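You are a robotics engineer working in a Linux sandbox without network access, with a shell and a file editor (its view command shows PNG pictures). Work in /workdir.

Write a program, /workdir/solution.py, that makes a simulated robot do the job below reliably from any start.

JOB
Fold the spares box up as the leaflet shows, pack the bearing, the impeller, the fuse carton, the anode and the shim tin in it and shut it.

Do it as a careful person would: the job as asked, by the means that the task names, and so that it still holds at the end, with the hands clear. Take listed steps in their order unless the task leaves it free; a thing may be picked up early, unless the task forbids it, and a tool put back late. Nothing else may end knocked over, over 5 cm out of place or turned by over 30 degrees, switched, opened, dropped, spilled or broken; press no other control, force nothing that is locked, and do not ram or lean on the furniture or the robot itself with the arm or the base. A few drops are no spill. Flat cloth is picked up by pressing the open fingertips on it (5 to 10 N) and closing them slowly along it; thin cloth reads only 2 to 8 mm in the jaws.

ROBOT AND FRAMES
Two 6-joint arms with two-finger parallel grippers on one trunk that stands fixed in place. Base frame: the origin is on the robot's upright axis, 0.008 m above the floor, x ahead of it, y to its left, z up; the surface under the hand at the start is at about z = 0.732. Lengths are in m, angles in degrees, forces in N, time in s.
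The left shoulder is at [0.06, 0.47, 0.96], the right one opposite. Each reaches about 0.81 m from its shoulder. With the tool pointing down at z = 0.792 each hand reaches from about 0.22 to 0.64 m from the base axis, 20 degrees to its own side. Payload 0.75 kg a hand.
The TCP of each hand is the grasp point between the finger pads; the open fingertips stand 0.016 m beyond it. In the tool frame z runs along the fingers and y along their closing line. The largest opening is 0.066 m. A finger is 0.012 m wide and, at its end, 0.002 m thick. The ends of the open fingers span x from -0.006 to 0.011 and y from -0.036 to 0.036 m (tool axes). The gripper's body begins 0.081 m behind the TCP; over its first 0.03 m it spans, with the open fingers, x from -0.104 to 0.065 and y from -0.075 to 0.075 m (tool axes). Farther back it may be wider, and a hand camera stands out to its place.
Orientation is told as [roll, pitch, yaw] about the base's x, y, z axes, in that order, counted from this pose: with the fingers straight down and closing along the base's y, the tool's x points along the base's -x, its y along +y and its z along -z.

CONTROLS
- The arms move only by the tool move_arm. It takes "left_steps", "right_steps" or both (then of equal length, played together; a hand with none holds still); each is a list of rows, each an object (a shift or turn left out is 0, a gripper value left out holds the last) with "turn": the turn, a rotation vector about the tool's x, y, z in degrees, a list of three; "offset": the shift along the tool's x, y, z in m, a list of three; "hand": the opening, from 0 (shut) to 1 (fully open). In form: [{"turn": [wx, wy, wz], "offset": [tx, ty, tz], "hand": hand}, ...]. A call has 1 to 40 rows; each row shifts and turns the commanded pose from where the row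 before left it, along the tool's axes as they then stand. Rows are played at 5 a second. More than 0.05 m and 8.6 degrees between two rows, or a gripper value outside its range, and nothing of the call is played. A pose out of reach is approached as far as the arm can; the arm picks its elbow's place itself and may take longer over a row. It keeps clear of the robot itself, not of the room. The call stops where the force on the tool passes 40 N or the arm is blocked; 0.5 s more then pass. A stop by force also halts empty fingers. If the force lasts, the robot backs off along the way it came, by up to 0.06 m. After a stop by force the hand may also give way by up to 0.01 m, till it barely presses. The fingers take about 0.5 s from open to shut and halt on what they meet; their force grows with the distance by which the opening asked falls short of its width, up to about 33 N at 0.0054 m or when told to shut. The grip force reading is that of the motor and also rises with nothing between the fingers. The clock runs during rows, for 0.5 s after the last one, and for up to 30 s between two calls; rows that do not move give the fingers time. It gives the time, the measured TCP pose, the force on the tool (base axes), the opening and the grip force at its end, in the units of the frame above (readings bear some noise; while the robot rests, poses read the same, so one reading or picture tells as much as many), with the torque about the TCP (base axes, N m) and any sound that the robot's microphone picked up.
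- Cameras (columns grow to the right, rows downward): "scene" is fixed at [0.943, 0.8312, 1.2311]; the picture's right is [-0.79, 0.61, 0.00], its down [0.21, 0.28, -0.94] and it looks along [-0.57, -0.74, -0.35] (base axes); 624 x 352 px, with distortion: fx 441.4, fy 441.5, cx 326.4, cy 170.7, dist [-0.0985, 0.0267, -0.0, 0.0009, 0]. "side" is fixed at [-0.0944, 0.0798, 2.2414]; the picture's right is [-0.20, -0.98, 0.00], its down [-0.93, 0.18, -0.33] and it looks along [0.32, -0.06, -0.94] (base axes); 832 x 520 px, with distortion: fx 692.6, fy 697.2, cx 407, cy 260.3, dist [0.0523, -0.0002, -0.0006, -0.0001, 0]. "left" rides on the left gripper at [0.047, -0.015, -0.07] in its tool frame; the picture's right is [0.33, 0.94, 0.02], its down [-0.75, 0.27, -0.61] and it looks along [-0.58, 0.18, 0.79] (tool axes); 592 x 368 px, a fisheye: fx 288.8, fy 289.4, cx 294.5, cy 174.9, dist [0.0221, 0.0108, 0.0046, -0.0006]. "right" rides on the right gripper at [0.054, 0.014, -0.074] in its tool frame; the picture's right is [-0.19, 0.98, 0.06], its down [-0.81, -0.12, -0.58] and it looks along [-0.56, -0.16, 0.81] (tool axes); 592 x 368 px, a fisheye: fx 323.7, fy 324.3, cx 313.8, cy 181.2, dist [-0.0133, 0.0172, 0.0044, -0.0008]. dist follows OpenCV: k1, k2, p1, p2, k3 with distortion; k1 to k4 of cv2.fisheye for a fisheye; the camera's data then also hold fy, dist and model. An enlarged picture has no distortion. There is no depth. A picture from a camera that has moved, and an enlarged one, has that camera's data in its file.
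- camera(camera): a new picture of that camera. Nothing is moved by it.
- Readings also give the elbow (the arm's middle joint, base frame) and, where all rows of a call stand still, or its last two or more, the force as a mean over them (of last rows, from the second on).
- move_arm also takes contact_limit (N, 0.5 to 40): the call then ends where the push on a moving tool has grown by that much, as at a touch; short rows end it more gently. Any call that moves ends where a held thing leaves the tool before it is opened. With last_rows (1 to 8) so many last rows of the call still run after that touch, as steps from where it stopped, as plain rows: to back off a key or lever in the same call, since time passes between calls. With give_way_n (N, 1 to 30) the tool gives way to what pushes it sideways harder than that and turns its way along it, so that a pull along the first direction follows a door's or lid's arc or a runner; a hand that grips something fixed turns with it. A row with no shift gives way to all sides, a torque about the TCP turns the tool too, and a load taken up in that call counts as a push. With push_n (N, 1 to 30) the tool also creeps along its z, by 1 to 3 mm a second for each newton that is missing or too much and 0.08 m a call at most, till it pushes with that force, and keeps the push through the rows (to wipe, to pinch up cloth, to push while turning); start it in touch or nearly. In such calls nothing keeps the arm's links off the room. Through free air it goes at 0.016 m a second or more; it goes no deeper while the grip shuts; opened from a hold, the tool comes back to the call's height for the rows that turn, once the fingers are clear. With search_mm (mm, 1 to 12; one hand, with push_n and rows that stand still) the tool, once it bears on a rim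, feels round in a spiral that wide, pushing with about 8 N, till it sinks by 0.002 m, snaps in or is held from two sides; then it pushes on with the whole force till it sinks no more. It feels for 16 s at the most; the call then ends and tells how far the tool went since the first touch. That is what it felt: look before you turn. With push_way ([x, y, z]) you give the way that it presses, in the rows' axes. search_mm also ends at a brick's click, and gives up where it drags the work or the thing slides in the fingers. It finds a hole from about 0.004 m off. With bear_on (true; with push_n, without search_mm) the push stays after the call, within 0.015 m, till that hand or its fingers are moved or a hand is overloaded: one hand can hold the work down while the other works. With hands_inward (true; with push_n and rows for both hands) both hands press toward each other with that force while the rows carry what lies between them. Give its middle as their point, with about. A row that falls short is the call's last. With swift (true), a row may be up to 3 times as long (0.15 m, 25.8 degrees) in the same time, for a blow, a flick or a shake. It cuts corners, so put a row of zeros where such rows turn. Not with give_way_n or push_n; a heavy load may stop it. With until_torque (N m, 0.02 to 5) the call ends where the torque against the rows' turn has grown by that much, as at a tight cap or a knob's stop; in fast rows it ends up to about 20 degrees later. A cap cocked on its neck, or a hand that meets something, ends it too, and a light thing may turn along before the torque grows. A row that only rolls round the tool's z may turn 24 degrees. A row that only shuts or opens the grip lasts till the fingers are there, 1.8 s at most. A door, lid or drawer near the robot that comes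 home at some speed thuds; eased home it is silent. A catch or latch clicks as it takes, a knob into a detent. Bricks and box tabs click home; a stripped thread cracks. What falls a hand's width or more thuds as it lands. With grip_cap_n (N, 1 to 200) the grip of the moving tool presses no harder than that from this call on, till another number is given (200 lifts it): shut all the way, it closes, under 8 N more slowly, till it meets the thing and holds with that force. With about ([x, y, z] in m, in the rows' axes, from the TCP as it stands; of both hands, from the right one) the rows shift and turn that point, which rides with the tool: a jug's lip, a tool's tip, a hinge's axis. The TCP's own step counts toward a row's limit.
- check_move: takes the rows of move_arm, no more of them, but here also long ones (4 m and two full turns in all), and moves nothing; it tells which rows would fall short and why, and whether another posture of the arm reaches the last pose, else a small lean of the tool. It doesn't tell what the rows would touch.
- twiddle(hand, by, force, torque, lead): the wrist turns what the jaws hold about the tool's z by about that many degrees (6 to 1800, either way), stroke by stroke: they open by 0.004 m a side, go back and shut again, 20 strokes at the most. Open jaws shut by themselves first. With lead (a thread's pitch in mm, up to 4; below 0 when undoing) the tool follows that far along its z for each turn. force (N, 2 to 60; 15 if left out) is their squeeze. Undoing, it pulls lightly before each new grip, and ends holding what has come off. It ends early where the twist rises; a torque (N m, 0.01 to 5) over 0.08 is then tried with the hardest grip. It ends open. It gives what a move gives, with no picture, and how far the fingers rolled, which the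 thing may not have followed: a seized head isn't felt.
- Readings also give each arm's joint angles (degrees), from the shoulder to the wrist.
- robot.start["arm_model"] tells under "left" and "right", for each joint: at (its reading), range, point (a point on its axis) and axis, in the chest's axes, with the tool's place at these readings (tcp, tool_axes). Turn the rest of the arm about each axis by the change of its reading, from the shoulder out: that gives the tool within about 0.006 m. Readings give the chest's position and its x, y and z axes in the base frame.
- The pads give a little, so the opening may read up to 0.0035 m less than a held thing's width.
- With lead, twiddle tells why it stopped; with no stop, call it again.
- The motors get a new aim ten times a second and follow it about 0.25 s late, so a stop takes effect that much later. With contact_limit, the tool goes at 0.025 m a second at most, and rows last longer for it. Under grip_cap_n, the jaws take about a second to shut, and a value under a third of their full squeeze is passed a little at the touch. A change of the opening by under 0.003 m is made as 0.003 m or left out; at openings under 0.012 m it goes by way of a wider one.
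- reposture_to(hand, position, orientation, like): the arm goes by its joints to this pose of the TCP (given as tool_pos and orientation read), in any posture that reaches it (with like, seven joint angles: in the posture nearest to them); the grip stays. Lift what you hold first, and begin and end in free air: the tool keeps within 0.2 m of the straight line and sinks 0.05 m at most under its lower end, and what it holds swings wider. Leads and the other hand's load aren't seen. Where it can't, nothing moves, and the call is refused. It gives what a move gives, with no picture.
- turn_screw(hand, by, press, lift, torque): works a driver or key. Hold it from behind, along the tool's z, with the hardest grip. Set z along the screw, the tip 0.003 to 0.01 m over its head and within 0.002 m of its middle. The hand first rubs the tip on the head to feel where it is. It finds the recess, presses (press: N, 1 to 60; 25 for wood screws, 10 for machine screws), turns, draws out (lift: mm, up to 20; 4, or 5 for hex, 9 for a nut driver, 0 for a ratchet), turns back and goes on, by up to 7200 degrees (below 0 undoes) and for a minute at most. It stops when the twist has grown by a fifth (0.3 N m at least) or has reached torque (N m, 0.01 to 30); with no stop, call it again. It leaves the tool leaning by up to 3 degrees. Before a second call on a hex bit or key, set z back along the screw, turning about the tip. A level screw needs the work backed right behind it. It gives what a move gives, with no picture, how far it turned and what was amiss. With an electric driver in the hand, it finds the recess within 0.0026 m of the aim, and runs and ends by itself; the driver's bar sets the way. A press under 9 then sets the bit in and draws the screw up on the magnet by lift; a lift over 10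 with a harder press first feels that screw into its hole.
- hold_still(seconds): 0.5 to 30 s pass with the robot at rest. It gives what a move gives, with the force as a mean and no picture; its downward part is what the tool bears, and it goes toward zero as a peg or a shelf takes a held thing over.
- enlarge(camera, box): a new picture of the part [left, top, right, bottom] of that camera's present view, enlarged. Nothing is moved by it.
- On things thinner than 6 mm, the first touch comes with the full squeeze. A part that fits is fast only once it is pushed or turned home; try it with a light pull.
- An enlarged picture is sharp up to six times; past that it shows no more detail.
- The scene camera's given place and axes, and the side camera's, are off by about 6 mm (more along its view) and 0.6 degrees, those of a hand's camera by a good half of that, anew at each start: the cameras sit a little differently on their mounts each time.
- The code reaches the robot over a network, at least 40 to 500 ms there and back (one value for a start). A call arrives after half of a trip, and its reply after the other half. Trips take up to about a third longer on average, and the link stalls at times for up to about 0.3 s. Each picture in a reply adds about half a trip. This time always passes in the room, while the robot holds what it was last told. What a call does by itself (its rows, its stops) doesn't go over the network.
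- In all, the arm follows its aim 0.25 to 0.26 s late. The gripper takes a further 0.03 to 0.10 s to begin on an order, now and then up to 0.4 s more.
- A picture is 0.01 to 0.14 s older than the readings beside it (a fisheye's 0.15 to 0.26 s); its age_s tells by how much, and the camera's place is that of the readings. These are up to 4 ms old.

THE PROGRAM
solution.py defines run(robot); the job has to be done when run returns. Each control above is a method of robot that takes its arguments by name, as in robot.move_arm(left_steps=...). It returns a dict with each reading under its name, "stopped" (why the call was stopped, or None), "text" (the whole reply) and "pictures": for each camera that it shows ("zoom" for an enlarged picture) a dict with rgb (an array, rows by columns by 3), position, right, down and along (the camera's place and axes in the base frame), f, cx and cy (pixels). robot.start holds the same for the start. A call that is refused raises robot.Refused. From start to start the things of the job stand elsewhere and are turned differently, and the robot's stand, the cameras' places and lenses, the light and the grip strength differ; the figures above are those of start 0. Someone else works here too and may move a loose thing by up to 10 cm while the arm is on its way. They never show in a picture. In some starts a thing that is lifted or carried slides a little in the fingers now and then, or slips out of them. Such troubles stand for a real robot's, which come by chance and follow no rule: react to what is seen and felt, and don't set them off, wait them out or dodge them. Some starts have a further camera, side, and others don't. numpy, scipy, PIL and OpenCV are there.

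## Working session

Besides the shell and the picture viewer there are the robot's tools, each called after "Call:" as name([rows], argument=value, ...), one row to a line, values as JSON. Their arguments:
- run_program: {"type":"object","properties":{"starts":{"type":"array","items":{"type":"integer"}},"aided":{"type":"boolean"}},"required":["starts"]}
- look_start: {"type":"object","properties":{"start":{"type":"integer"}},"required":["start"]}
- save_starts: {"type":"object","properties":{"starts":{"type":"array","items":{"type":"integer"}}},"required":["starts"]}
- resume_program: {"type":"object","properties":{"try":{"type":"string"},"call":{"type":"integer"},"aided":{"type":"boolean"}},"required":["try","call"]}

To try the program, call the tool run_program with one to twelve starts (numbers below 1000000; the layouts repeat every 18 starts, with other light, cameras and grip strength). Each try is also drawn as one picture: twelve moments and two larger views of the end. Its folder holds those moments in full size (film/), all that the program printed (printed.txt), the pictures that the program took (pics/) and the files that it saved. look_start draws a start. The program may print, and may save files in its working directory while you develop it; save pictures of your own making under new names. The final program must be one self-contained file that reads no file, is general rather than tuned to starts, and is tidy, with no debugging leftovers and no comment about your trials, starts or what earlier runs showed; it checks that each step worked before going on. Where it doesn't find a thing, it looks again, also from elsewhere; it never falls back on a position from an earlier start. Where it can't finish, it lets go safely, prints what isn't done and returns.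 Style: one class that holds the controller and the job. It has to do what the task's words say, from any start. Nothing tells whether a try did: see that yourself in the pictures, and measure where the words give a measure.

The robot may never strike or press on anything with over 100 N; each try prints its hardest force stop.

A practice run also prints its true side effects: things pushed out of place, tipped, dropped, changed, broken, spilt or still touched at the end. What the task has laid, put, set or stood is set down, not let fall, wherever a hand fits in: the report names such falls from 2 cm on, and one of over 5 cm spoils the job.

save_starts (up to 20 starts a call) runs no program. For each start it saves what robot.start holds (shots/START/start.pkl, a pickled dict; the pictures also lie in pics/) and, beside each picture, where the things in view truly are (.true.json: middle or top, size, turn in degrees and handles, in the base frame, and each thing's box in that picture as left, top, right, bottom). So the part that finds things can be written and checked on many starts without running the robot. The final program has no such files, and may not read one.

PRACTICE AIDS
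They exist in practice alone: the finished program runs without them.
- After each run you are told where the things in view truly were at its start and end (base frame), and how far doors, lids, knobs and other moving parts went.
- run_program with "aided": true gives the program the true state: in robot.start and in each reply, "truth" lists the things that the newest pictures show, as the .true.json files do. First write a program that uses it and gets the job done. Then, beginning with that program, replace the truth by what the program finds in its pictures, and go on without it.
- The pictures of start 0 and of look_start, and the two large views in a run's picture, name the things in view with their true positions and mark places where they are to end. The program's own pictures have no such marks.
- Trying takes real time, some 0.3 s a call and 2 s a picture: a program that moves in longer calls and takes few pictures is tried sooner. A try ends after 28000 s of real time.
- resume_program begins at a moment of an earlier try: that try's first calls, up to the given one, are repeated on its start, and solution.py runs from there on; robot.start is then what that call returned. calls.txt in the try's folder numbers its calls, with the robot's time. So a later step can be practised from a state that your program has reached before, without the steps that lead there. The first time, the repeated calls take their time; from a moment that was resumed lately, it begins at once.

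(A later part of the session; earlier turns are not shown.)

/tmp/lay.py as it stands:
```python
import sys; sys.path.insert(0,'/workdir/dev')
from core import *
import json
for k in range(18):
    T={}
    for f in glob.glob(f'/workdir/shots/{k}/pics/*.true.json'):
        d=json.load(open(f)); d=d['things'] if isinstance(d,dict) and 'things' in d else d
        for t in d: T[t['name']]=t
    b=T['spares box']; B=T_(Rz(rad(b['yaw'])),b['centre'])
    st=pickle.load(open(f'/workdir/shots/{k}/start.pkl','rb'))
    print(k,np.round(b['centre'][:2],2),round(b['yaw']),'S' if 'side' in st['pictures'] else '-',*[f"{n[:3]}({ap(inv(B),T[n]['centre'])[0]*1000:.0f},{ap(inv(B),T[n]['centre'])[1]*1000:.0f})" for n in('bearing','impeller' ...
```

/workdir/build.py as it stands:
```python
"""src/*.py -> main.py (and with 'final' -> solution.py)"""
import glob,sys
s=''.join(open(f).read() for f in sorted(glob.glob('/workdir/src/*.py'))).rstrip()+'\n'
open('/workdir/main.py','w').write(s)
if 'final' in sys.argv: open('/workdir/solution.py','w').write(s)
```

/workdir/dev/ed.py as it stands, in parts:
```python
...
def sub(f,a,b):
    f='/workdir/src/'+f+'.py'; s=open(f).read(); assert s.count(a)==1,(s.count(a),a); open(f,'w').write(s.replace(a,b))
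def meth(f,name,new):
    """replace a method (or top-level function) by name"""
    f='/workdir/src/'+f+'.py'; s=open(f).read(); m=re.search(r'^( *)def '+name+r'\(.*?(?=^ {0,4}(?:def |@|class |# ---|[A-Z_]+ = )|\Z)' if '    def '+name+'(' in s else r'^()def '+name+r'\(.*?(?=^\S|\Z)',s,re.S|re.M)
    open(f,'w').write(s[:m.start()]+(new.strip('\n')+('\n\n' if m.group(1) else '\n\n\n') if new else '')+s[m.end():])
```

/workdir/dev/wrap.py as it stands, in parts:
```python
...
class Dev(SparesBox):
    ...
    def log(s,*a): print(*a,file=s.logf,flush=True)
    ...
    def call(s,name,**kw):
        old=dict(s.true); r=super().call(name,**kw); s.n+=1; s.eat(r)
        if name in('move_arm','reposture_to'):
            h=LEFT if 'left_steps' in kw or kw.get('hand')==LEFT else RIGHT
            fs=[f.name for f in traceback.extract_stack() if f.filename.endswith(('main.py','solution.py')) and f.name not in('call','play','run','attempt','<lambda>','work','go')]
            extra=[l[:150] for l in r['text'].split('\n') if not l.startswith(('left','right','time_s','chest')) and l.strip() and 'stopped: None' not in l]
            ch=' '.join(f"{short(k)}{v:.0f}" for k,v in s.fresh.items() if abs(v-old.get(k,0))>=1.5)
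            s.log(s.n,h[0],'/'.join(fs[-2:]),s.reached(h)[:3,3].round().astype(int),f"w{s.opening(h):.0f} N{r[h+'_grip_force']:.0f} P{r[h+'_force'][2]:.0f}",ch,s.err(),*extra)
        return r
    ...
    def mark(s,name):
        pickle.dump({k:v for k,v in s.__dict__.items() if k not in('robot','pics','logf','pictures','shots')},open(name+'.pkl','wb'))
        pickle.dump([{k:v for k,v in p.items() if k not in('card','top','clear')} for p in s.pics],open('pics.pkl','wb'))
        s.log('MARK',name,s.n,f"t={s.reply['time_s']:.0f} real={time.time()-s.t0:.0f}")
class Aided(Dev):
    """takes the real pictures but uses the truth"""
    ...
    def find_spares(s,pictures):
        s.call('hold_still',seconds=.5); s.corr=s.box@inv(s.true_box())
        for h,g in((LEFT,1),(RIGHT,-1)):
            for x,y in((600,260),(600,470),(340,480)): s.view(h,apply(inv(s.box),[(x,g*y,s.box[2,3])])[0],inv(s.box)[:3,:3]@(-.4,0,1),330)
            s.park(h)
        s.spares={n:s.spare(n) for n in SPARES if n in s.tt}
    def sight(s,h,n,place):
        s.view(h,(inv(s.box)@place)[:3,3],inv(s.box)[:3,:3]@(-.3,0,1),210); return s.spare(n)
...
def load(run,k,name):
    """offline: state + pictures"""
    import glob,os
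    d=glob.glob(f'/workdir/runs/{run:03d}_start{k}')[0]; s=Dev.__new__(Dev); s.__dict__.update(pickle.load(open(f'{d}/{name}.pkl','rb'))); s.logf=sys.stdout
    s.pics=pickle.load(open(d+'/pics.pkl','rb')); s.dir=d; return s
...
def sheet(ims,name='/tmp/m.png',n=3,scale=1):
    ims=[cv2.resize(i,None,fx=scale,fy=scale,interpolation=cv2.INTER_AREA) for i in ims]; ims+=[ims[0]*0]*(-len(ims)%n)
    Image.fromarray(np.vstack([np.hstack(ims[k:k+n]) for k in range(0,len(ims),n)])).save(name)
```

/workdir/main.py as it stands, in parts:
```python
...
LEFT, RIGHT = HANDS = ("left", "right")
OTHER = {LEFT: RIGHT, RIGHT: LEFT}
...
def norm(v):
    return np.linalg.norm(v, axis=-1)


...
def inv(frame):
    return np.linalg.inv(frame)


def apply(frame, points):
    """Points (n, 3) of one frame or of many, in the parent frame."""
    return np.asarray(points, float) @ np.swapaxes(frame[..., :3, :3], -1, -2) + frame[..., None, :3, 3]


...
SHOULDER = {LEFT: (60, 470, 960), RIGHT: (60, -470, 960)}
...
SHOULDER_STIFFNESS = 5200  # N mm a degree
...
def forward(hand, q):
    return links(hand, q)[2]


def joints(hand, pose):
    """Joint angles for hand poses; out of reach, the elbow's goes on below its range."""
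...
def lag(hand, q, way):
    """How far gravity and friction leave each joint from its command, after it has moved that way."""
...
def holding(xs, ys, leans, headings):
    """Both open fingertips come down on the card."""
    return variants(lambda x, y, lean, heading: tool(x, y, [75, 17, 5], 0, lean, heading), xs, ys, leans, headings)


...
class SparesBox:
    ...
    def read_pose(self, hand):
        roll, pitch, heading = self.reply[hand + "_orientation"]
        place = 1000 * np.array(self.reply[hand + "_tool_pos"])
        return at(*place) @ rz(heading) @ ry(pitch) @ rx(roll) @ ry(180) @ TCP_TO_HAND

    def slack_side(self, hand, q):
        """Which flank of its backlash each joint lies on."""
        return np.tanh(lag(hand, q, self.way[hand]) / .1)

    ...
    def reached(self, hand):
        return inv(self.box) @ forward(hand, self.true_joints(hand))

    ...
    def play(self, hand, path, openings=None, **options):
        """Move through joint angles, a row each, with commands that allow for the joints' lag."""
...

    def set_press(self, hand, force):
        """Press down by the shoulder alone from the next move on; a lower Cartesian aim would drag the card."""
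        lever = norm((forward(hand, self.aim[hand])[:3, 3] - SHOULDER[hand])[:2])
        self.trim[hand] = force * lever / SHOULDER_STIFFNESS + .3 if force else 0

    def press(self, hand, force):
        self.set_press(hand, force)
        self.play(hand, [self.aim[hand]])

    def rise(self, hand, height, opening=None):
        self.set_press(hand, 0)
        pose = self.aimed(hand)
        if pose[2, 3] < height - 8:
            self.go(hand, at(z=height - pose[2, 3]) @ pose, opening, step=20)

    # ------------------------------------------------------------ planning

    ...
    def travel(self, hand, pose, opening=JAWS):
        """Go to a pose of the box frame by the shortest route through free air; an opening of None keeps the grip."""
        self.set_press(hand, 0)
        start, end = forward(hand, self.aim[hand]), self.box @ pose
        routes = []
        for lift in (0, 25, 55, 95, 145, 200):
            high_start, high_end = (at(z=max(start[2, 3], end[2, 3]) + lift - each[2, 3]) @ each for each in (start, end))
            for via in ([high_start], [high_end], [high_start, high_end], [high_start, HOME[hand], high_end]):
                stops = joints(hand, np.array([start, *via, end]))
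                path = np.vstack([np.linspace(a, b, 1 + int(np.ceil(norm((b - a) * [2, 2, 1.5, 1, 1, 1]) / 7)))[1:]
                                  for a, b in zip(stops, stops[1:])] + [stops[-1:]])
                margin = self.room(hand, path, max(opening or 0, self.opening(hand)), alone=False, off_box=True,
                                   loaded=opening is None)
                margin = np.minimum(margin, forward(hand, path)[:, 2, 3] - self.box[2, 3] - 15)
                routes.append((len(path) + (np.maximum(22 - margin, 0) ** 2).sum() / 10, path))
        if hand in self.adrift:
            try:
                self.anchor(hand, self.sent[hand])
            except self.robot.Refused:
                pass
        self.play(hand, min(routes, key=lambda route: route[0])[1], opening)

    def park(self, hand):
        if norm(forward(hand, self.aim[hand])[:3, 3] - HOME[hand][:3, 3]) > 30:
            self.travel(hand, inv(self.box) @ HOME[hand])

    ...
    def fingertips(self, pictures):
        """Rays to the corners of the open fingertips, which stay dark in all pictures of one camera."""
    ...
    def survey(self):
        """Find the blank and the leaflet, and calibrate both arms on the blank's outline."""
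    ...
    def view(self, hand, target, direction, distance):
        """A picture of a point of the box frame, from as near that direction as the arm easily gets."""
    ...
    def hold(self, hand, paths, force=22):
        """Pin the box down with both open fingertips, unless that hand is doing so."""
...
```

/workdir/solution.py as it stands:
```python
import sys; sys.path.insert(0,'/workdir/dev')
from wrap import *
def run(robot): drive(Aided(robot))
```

```bash
cd /workdir && sed -i "s/    l=re.sub(r' +',' ',l)/    l=re.sub(r'head pan[^]]*\\\\]','',l); l=re.sub(r' +',' ',l)/" dev/lg && dev/lg 60 8 153 400 | grep -v 'drag/hold\|hold/press' | head -70; cat dev/lay.py dev/plan.py; grep -c . runs/060_start9/calls.txt; sed -n '209,212p' runs/060_start9/calls.txt | cut -c1-300
```

```text
153 l prise/travel [-117 2 60] w66 N0 P1 @2,-0,-0,-0
155 l prise/press [-120 2 0] w66 N0 P21
156 l prise/grip [-120 2 0] w58 N10 P22 @-2,-1,-0,-0
157 l fold_side/prise [-109 2 17] w49 N0 P17 ns15
158 l prise/grip [-110 1 19] w54 N0 P9 @-0,-1,-0,-0
159 l fold_side/prise [-120 0 4] w66 N0 P9 @3,-2,-0,1
166 l hold/travel [12 55 78] w66 N0 P2 ffe3 @1,0,-0,-0
167 l fold_side/hold [14 55 9] w66 N0 P6
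171 r fold_side [-84 -56 67] w66 N0 P-6 ns66 @7,0,-0,1
MARK s2 177 t=495 real=424
178 r park/travel [-53 -460 265] w66 N0 P2 @2,0,-0,0
182 l make_room/drag [-21 3 1] w66 N1 P7 ffe1 @-12,-17,-0,-2
183 l drag/rise [-4 18 78] w66 N0 P-7 @8,1,-0,1
189 l hold/travel [-1 21 77] w66 N0 P0 @1,-0,-0,-0
192 l make_room/drag [-6 18 1] w66 N0 P7 @-0,-3,-0,-0
193 l drag/rise [-3 17 78] w66 N0 P-8 @3,-0,-0,0
200 l fold_front_ear/hold [-2 46 8] w66 N0 P5
203 r fold_front_ear [70 -115 44] w66 N0 P3 ffe8 fs79 stopped in row 14 40 N
FAIL stopped in row 14 40 N
206 r let_go/rise [71 -112 88] w66 N0 P-8 ffe1 fs69 @1,1,-0,0
215 l fold_front_ear/hold [-1 44 5] w66 N0 P6
218 r fold_front_ear [29 -100 80] w66 N0 P-7 ffe70 fs58
MARK s3 223 t=605 real=520
224 l let_go/rise [-2 46 75] w66 N0 P-7 @1,0,-0,0
229 l make_room/drag [-6 24 1] w65 N0 P10 @-2,3,-0,0
230 l drag/rise [-3 22 76] w66 N0 P-8 @1,0,-0,1
237 l fold_front_ear/hold [-1 46 6] w66 N0 P5
239 r fold_front_ear/travel [-85 -117 81] w66 N0 P3 @3,-2,-0,0
240 r fold_front_ear [-28 -100 80] w66 N0 P-9 nfe72 ns54
MARK s4 245 t=664 real=570
246 l let_go/rise [-1 49 76] w66 N0 P-7 @1,1,-0,1
250 r prise/press [-22 -158 -2] w66 N0 P22
251 r prise/grip [-22 -158 -2] w58 N10 P23 @1,-2,-0,1
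252 r raise_front_wall/prise [-21 -149 17] w52 N7 P21 iw30 wt19 @2,-0,-0,1
253 r prise/grip [-20 -149 18] w56 N0 P10 wt4 iw10 @3,2,-0,1
254 r raise_front_wall/prise [-20 -158 3] w65 N0 P11 @3,5,-0,1
261 r prise/travel [-21 -155 58] w65 N0 P2 @1,0,-0,0
263 r prise/press [-23 -158 -1] w65 N0 P24
264 r prise/grip [-22 -162 -2] w55 N7 P29
265 r raise_front_wall/prise [-20 -149 16] w49 N0 P19 iw12 @3,3,-0,0
266 r prise/grip [-20 -148 17] w53 N0 P8 @4,5,-0,0
274 r prise/travel [-23 -155 60] w65 N0 P2 @2,0,-0,0
276 r prise/press [-24 -158 -1] w65 N0 P20
277 r prise/grip [-24 -155 -1] w57 N10 P19
278 r raise_front_wall/prise [-23 -146 16] w48 N0 P17 iw19 wt2 fw-2 @1,10,1,1
279 r prise/grip [-23 -144 18] w53 N0 P6 @2,14,1,0
281 r prise/rise [-22 -157 76] w66 N0 P-6 wt3 @1,12,1,0
287 r prise/travel [-23 -155 59] w66 N0 P1 @1,0,1,-0
289 r prise/press [-23 -157 -2] w66 N0 P24
290 r prise/grip [-22 -159 -2] w56 N9 P29 @3,-4,-0,-0
291 r raise_front_wall/prise [-21 -149 15] w50 N0 P18 iw43 wt17 @3,-1,-0,1
292 r prise/grip [-20 -150 17] w55 N0 P8 iw19 wt5
293 r raise_front_wall/prise [-20 -158 1] w65 N0 P7 @4,2,-0,1
300 r prise/travel [-23 -158 57] w65 N0 P2 @1,0,-0,1
302 r prise/press [-22 -158 1] w65 N2 P31
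303 r prise/grip [-22 -163 0] w55 N1 P6 stopped in row 1 48 N
FAIL stopped in row 1 48 N
314 r prise/press [-21 -158 -2] w66 N0 P24
315 r prise/grip [-21 -157 -2] w53 N0 P20 @2,-4,-0,-0
316 r prise/grip [-21 -156 -2] w58 N0 P12 @3,-2,-0,-0
323 r prise/travel [-20 -156 58] w66 N0 P2 @1,0,-0,-0
325 r prise/press [-20 -158 -1] w66 N0 P26
326 r prise/grip [-20 -163 -2] w55 N9 P31 @2,-2,-0,-0
FAIL the right hand does not reach
MARK end 333 t=862 real=730
"""true layouts from shots"""
from wrap import *
import glob,json
NAMES=['bearing','impeller','fuse carton','anode','shim tin']
def truth(k):
    T={}
    for f in glob.glob(f'/workdir/shots/{k}/pics/*.true.json'):
        d=json.load(open(f))
        for t in (d if isinstance(d,list) else d.get('things',d.get('truth'))): T[t['name']]=t
    for f in sorted(glob.glob(f'/workdir/runs/*_start{k}/survey.pkl')):
        for n,t in pickle.load(open(f,'rb'))['tt'].items(): T.setdefault(n,t)
    return T
def place(t): return at(*1000*np.array(t['centre']))@rz(t['yaw'])
def foot(t): p=place(t)@rz(90)@at(-96.5); p[2,3]=1000*t['foot_top_z'][0]; return p
def layout(k):
    T=truth(k)
    class R: start={'left_opening':.066,'right_opening':.066}
    s=SparesBox(R); s.box=place(T['spares box']); s.leaflet=foot(T['leaflet']) if 'leaflet' in T else s.box@at(180,30); s.spares={n:place(T[n]) for n in NAMES if n in T}; s.T=T; return s
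"""planning-only dry run on the true layouts: every step succeeds as expected"""
from lay import *
from fake import Fake
class Dry(SparesBox):
    def look(s,h,**e): s.angles.update(e)
    def sight(s,h,n,p): return p
    def opening(s,h): return max(super().opening(h),s.least)
    def grip(s,h,o,f=200):
        super().grip(h,o,f); return 60 if o==53 else 30 if f in(25,14,5) else 5.5
    def seat_tabs(s): s.clicks=2
    def drag(s,m): super().drag(m); print('>',s.box[:2,3].round(),round(yaw(s.box)),end=' ')
    def carry(s,m): super().carry(m); print('>>',s.box[:2,3].round(),round(yaw(s.box)),end=' ')
    def choose(s,h,P,o=JAWS):
        p=super().choose(h,P,o); m=s.merits(h,p[None],s.box,o,alone=False)[0]
        if m<3: print(f'[{sys._getframe(1).f_code.co_name} {m:.0f}]',end=' ')
        return p
for k in map(int,sys.argv[1:]):
    L=layout(k); s=Dry(Fake(k)); s.least=0; s.box,s.leaflet,s.spares=L.box,L.leaflet,L.spares; n=-L.leaflet[:2,0]; s.table=np.array([[*n,-n@L.leaflet[:2,3]-355]]); t=time.time(); print(k,end=': ')
    for h in HANDS: s.anchor(h,joints(h,HOME[h]))
    for i,(task,step,*a) in list(enumerate(s.steps()))[1:]:
        if a and a[0] in SPARES and a[0] not in s.spares: continue
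        try: step(*a)
        except RuntimeError as e: print('!!',i,str(e)[-14:],end=' '); s.let_go()
    print(f'T{s.robot.t:.0f} cpu{time.time()-t:.0f}')
280
209 516.3 s move_arm
210 517.9 s move_arm
211 518.7 s move_arm
212 520.5 s move_arm
```

View /workdir/dev/top.png

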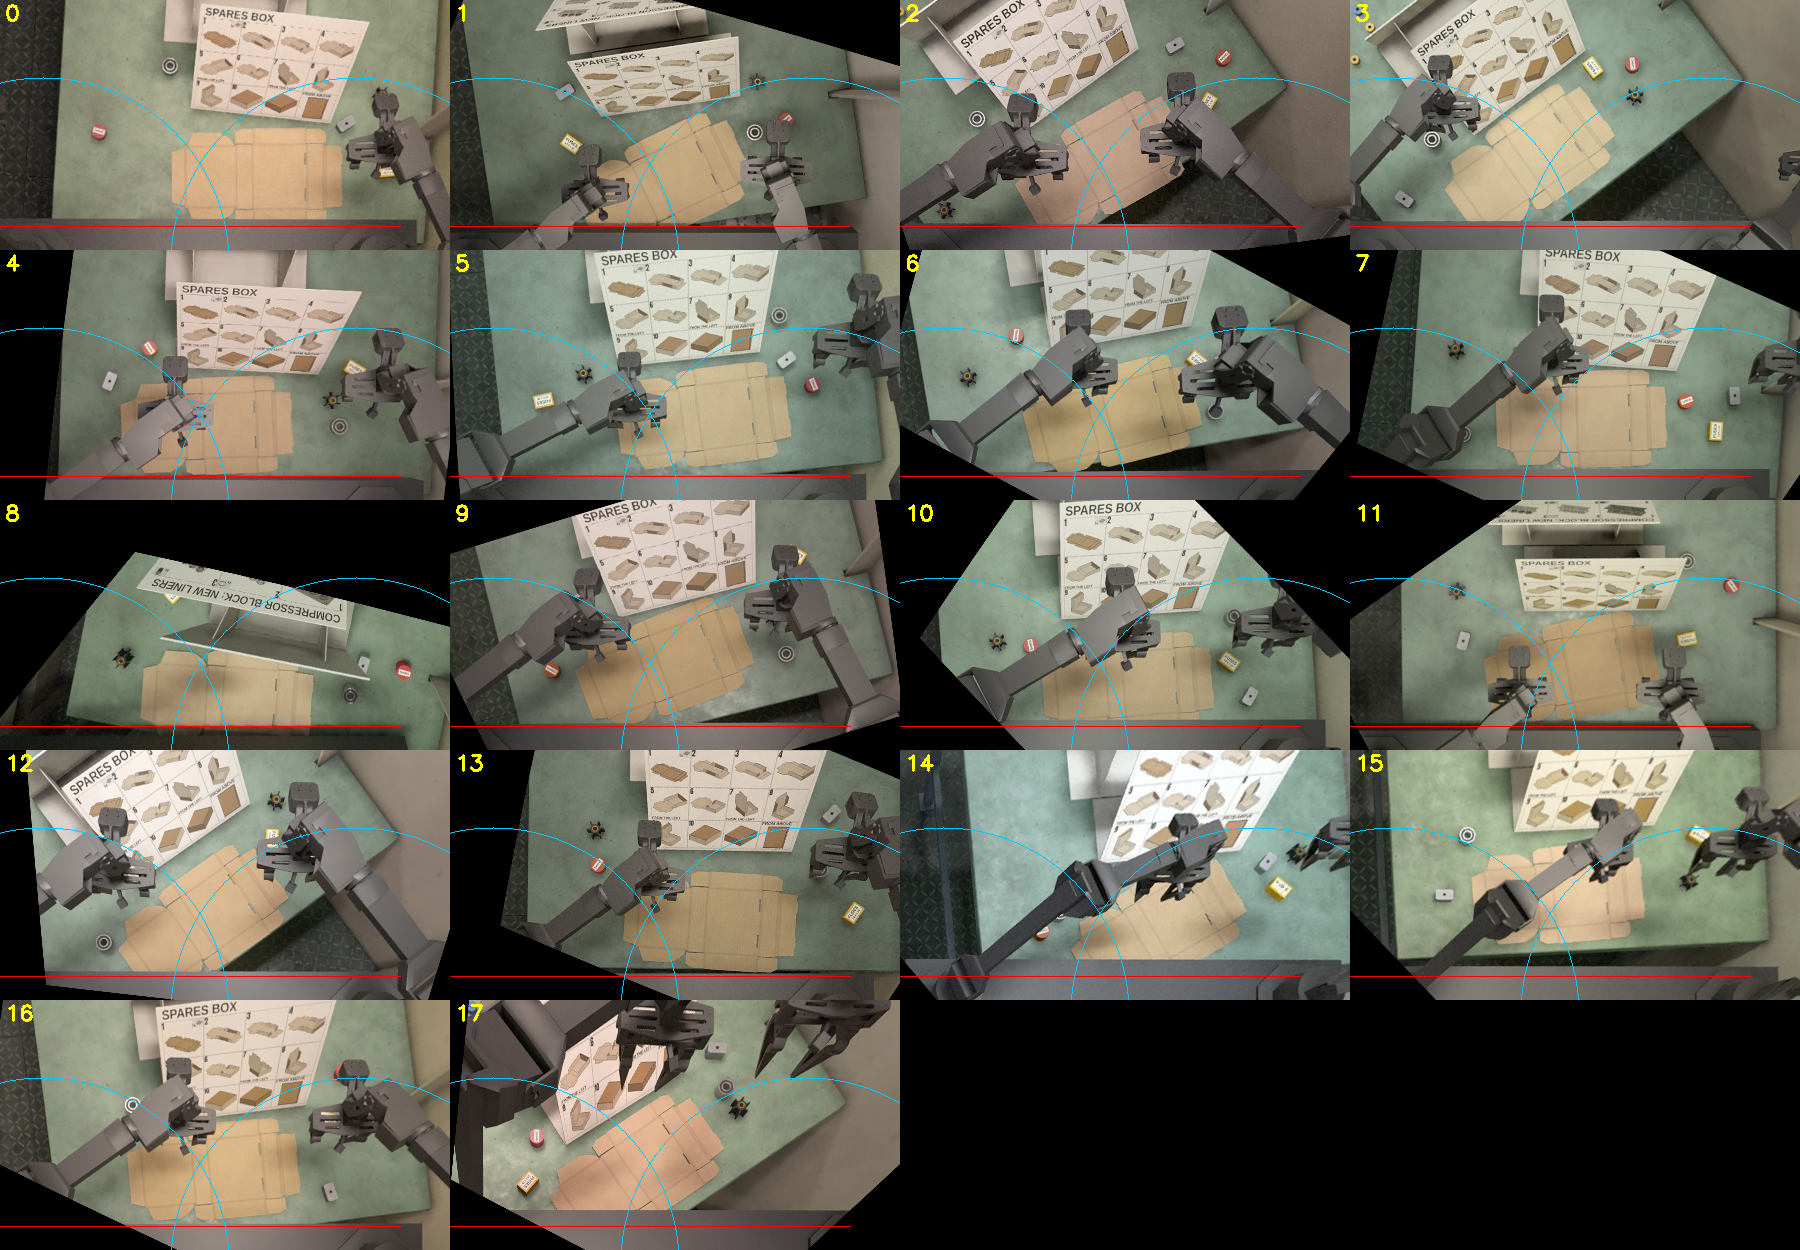

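```bash
cd /workdir
cat > /tmp/a.py <<'E'
import sys; sys.path.insert(0,'/workdir/dev')
from wrap import *
ims=[]
for k in (0,8):
    s=load(60,k,'s0'); P=[p for p in s.pics if p['n']<=s.n]; ims+=[p['rgb'] for p in P[-6:]]
sheet(ims,n=3,scale=.9)
E
python3 /tmp/a.py
```

```text
(no output)
```

View /tmp/m.png

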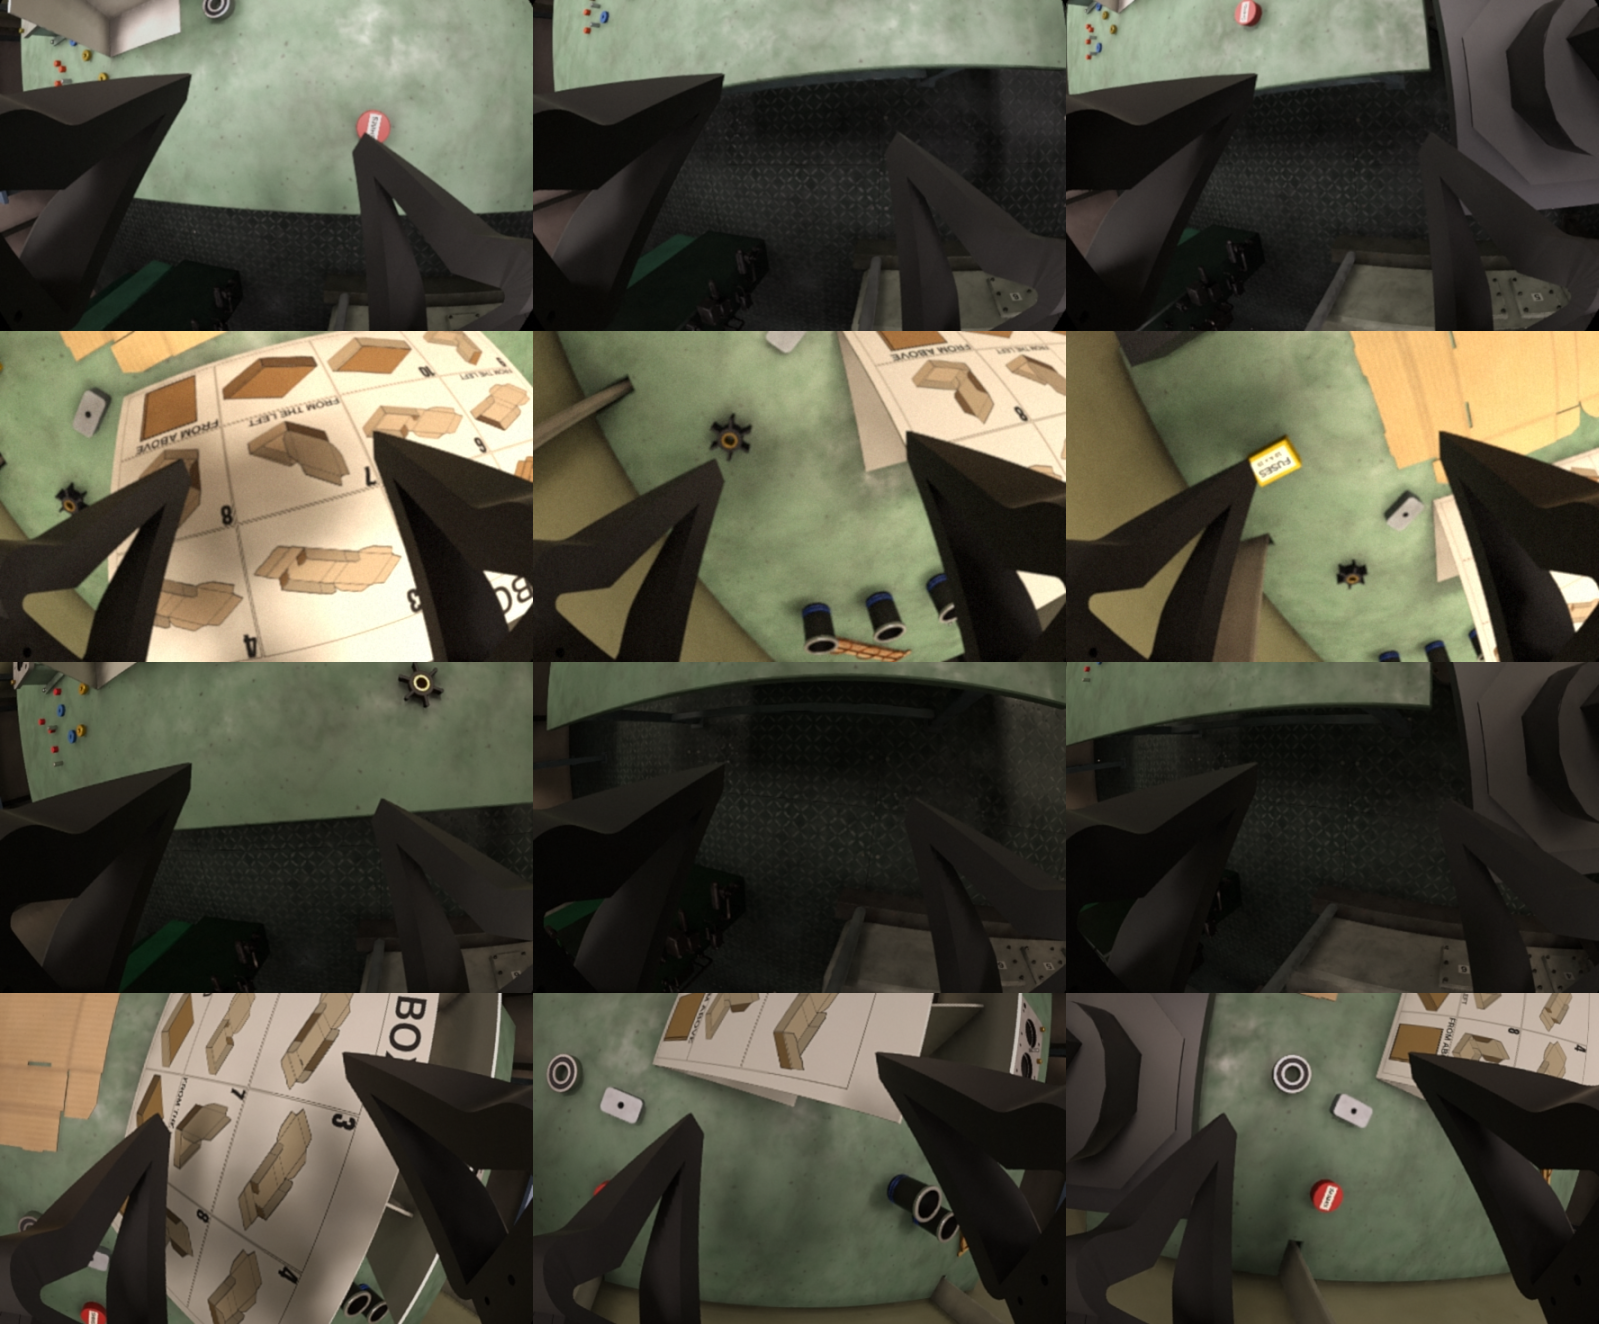

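```bash
cd /workdir && cat dev/ed.py && cat runs/024_start9/solution.py | head -40 && grep -n "stroke" -A22 dev/core.py | head -50; cat runs/028_start9/solution.py | head -30
```

```text
"""tiny editing helpers"""
import re
def sub(f,a,b):
    f='/workdir/src/'+f+'.py'; s=open(f).read(); assert s.count(a)==1,(s.count(a),a); open(f,'w').write(s.replace(a,b))
def meth(f,name,new):
    """replace a method (or top-level function) by name"""
    f='/workdir/src/'+f+'.py'; s=open(f).read(); m=re.search(r'^( *)def '+name+r'\(.*?(?=^ {0,4}(?:def |@|class |# ---|[A-Z_]+ = )|\Z)' if '    def '+name+'(' in s else r'^()def '+name+r'\(.*?(?=^\S|\Z)',s,re.S|re.M)
    open(f,'w').write(s[:m.start()]+(new.strip('\n')+('\n\n' if m.group(1) else '\n\n\n') if new else '')+s[m.end():])
import sys; sys.path.insert(0,'/workdir/dev')
from core import *
sin=lambda a:np.sin(rad(a)); cos=lambda a:np.cos(rad(a))
def run(robot):
    s=Core(robot,'/workdir/runs/021_start9/rs0.pkl'); h='right'
    s.swing(h,tool([100,-50,80],[0,-10],-90),hand=1)
    for g,n,th in((1,'rs',29),(-1,'ls',7)):
        H=lambda z:tool([-g*15,55,z],[0,30],-90)
        s.swing('left',H(70),hand=1); s.line('left',[H(18),H(6)]); s.press('left',2.5); s.show('left',33); s.show('left',-33)
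        P=lambda u,z,l=0:finger(tool([g*(96.6+u),-35,z],[-g*l,-12],-90),33*g)
        s0=49*sin(th)-1; u0=49*cos(th)
        s.line(h,[P(u0+5,70),P(u0+5,14),P(u0+5,3)],step=15); s.rec('d',h,n)
        s0=min(s0,12)
        for a in (th,th+12,45,60,75,90): s.line(h,P(49*cos(a)-9*cos(a)-3,max(3,49*sin(a)-s0-3))); s.rec(a,h,n)
        for a in (110,130,150,165,178): s.line(h,P(36*cos(a)-3*sin(a),36*sin(a)+4,-2)); s.rec(a,h,n)
        s.cam(h)
        s.line(h,[P(36*cos(a),36*sin(a)+4,-2) for a in(160,140,120,100,80)]+[P(10,70)]); s.rec('off',h,n); print()
        s.unpress('left'); s.line('left',H(70)); s.sync(); s.mark(n)
    s.zoom('scene')
119:    def stroke(s,h,F,L,th,n,pr,pitch=0,g=1,end=152):
120-        """F: crease frame (x outward, z up) in box frame"""
121-        def P(d,z,a,w): return F@T_(Ry(-rad(a))@Rot.from_euler('x',pitch,degrees=True).as_matrix()@ori([0,0,90*g]),[-d/1000,0,z/1000+.005*abs(np.sin(rad(pitch)))])@T_(np.eye(3),[0,-g*w/2000,0])
122-        sin=lambda a:np.sin(rad(a)); cos=lambda a:np.cos(rad(a)); W=lambda:s.r[h+'_opening']*1000
123-        s0=L*sin(th)+2; d=min(62-L*cos(th)-.087*s0,36)
124-        def plan(a):
125-            e=np.degrees(np.arcsin(min((s0+d*sin(a))/L,sin(max(65,min(th,80)))))); return min(66,L*cos(e)+d*cos(a)-.087*(L*sin(e)-d*sin(a))+1.5*sin(e))
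126-        s.line(h,[P(d,75,-2,66),P(d,14,-2,66),P(d,4,-2,66)],hand=1,step=15); s.press(h,pr*(1 if th<15 else .8))
127-        s.grip(h,(plan(-2)-8)/66,grip_cap_n=12 if th<6 else 9 if th<15 else 8); s.rec('c',h,n); d0=d-33+W()/2
128-        for A in ((3,9,15,21),(27,33,38)):
129-            s.poses(h,[P(d0+1+.15*a,3,a,plan(a)) for a in A],[(plan(a)-(8 if th<30 else 3))/66 for a in A]); s.rec(A[-1],h,n)
130-        if th>=30:
131-            w1=(d*sin(end)+3)/sin(end-38)-3; ws=np.linspace(W(),w1,int((W()-w1)/4)+2)[1:]
132-            s.poses(h,[P(d0+6,3,38,w) for w in ws],list(ws/66),grip_cap_n=20); s.rec('end',h,n); s.cam(h)
133-        w=W(); s.trim[h][1]=rad(.8); s.grip(h,min(1,(w+6)/66))
134-        ws=np.linspace(min(66,w+6),66,6); s.poses(h,[P(d0+.1*a,3,a,w) for a,w in zip(np.linspace(33,5,6),ws)],list(ws/66)); s.unpress(h)
135-        s.line(h,P(d0,75,0,66),step=15); s.rec('off',h,n); th=s.ang.get(n,th+30); s.sync(); print(); return th
136-def crease(x,y,a): return T_(Rz(rad(a)),[x/1000,y/1000,0])
137-def balls(h,q,w):
138-    P,A,T=chain(h,q); c=.015*(1 if h=='right' else -1)
139-    G=[(.004-.12*t,g*(w/2+.27*t),.016-t,.004+.22*t) for t in(.005,.018,.035,.06) for g in(1,-1)]
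140-    G+=[(0,y,-.09,.021) for y in(-.055,-.028,0,.028,.055)]+[(0,0,-.125,.033),(0,0,-.165,.03),(-.082,0,-.105,.033),(-.045,0,-.115,.022),(.056,c,-.086,.022)]
141-    G=np.array(G); C=ap(T,G[:,:3]); t=np.linspace(0,1,8)[:,None]
import sys; sys.path.insert(0,'/workdir/dev')
from core import *
sin=lambda a:np.sin(rad(a)); cos=lambda a:np.cos(rad(a))
def run(robot):
    s=Core(robot,'/workdir/runs/026_start9/a.pkl'); h='right'
    for g,n in((1,'rfe'),):
        P=lambda a,z=12,r=46:finger(tool([g*(100-r*sin(a)),-78-r*cos(a),z],[0,-12],-90),33*g)
        s.line(h,[P(-25,80),P(-25)],step=20,hand=1)
        last=-25
        for a in (30,70,100,120,135):
            s.line(h,[P(b) for b in np.linspace(last,a,1+(a-last)//12)[1:]]); last=a; s.rec(a,h,n); print(s.ang.get(n[0]+'s'),end=' ')
        s.line(h,[P(b) for b in(120,100,80,60)]+[P(60,80)],step=20); s.rec('off')
    H=lambda z:tool([0,55,z],[0,30],-90)
    s.unpress('left'); s.line('left',[H(70),tool([0,130,70],[0,30],-90)],step=20); s.swing(h,tool([0,-160,90],[0,0],0)); s.sync(); s.mark('a')
    th=0
    for k in range(2):
        s.stroke(h,crease(0,-130.6,-90),54.6,th,'wt',2.5,0,1); s.rec('E'); th=s.ang.get('wt',0)+s.ang.get('iw',0)
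        if th>8: break
    s.mark('b'); s.zoom('scene')
```

```bash
cd /workdir && cat > /tmp/e.py <<'E'
import sys; sys.path.insert(0,'/workdir/dev')
from ed import *
meth('b_motion','set_press','''
    def give(self, hand):
        """Degrees by which the shoulder yields to a newton under the fingertips."""
        return norm((forward(hand, self.aim[hand])[:3, 3] - SHOULDER[hand])[:2]) / SHOULDER_STIFFNESS

    def deflection(self, hand):
        """How far each joint is from where it would rest in free air."""
        return joints(hand, self.read_pose(hand)) - self.sent[hand] - lag(hand, self.aim[hand], self.way[hand])

    def set_press(self, hand, force):
        """Press down by the shoulder alone from the next move on; a lower Cartesian aim would drag the card."""
        self.trim[hand] = force * self.give(hand) + .3 if force else 0
''')
meth('b_motion','press','''
    def press(self, hand, force):
        self.set_press(hand, force)
        for _ in range(4):
            self.play(hand, [self.aim[hand]])
            missing = force * self.give(hand) + self.deflection(hand)[1]
            if missing < .17:
                return
            self.trim[hand] += 1.15 * missing
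        raise RuntimeError(f"the {hand} hand finds nothing to press on")
''')
sub('b_motion','''        if hand in self.adrift:
            try:''','''        if hand in self.adrift or np.abs(self.deflection(hand) / [.5, 1.3, .9, 1, 1, 1]).max() > 1:
            try:''')
E
python3 /tmp/e.py; python3 - <<'E'
f='/workdir/dev/wrap.py'; s=open(f).read()
s=s.replace("('left','right','time_s','chest')","('left_','right_','time_s','chest','head pan','stops so far')")
s=s.replace('''P{r[h+'_force'][2]:.0f}"''','''P{-s.deflection(h)[1]/s.give(h):.0f}" if name=='move_arm' else 'w0 N0 P0\'''')
s=s.replace("""for x,y in((600,260),(600,470),(340,480)): s.view(h,apply(inv(s.box),[(x,g*y,s.box[2,3])])[0],inv(s.box)[:3,:3]@(-.4,0,1),330)""","""L=inv(s.box)@s.leaflet
            for x,y,d in((-230,350,.1),(-60,390,-.2),(120,310,-.35)): s.view(h,apply(L,[(x,g*y,0)])[0],L[:3,:3]@(d,.2*g,1),300)""")
open(f,'w').write(s)
E
cat > solution.py <<'E'
import sys; sys.path.insert(0,'/workdir/dev')
from wrap import *
def run(robot):
    s=Aided(robot)
    try: s.survey()
    except RuntimeError as e: print(e); s.mark('s0'); return
    s.mark('s0')
    for n,p in list(s.spares.items()):
        h=LEFT if (inv(s.leaflet)@p)[1,3]>0 else RIGHT; s.sight(h,n,p); s.pics[-1]['sight']=n
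    s.touch=[]
    for h in HANDS:
        s.park(OTHER[h])
        for x,y in((80,50),(0,-40)):
            y=y+(60 if h==LEFT else -60)
            try:
                s.hold(h,holding((x,),(y,),(0,),(0,180,90,-90)),8)
                for f in(8,20): s.press(h,f); T=s.reached(h); s.touch.append((h,f,-s.deflection(h)[1]/s.give(h),T,joints(h,s.read_pose(h)),s.slack_side(h,s.aim[h])))
            except RuntimeError as e: s.log(e)
            s.rise(h,75)
    s.mark('t')
E
python3 build.py; python3 -c "
import sys; sys.path.insert(0,'dev'); import wrap"; grep -n "deflection" dev/wrap.py
```

```text
32:            s.log(s.n,h[0],'/'.join(fs[-2:]),s.reached(h)[:3,3].round().astype(int),f"w{s.opening(h):.0f} N{r[h+'_grip_force']:.0f} P{-s.deflection(h)[1]/s.give(h):.0f}" if name=='move_arm' else 'w0 N0 P0',ch,s.err(),*extra)
```

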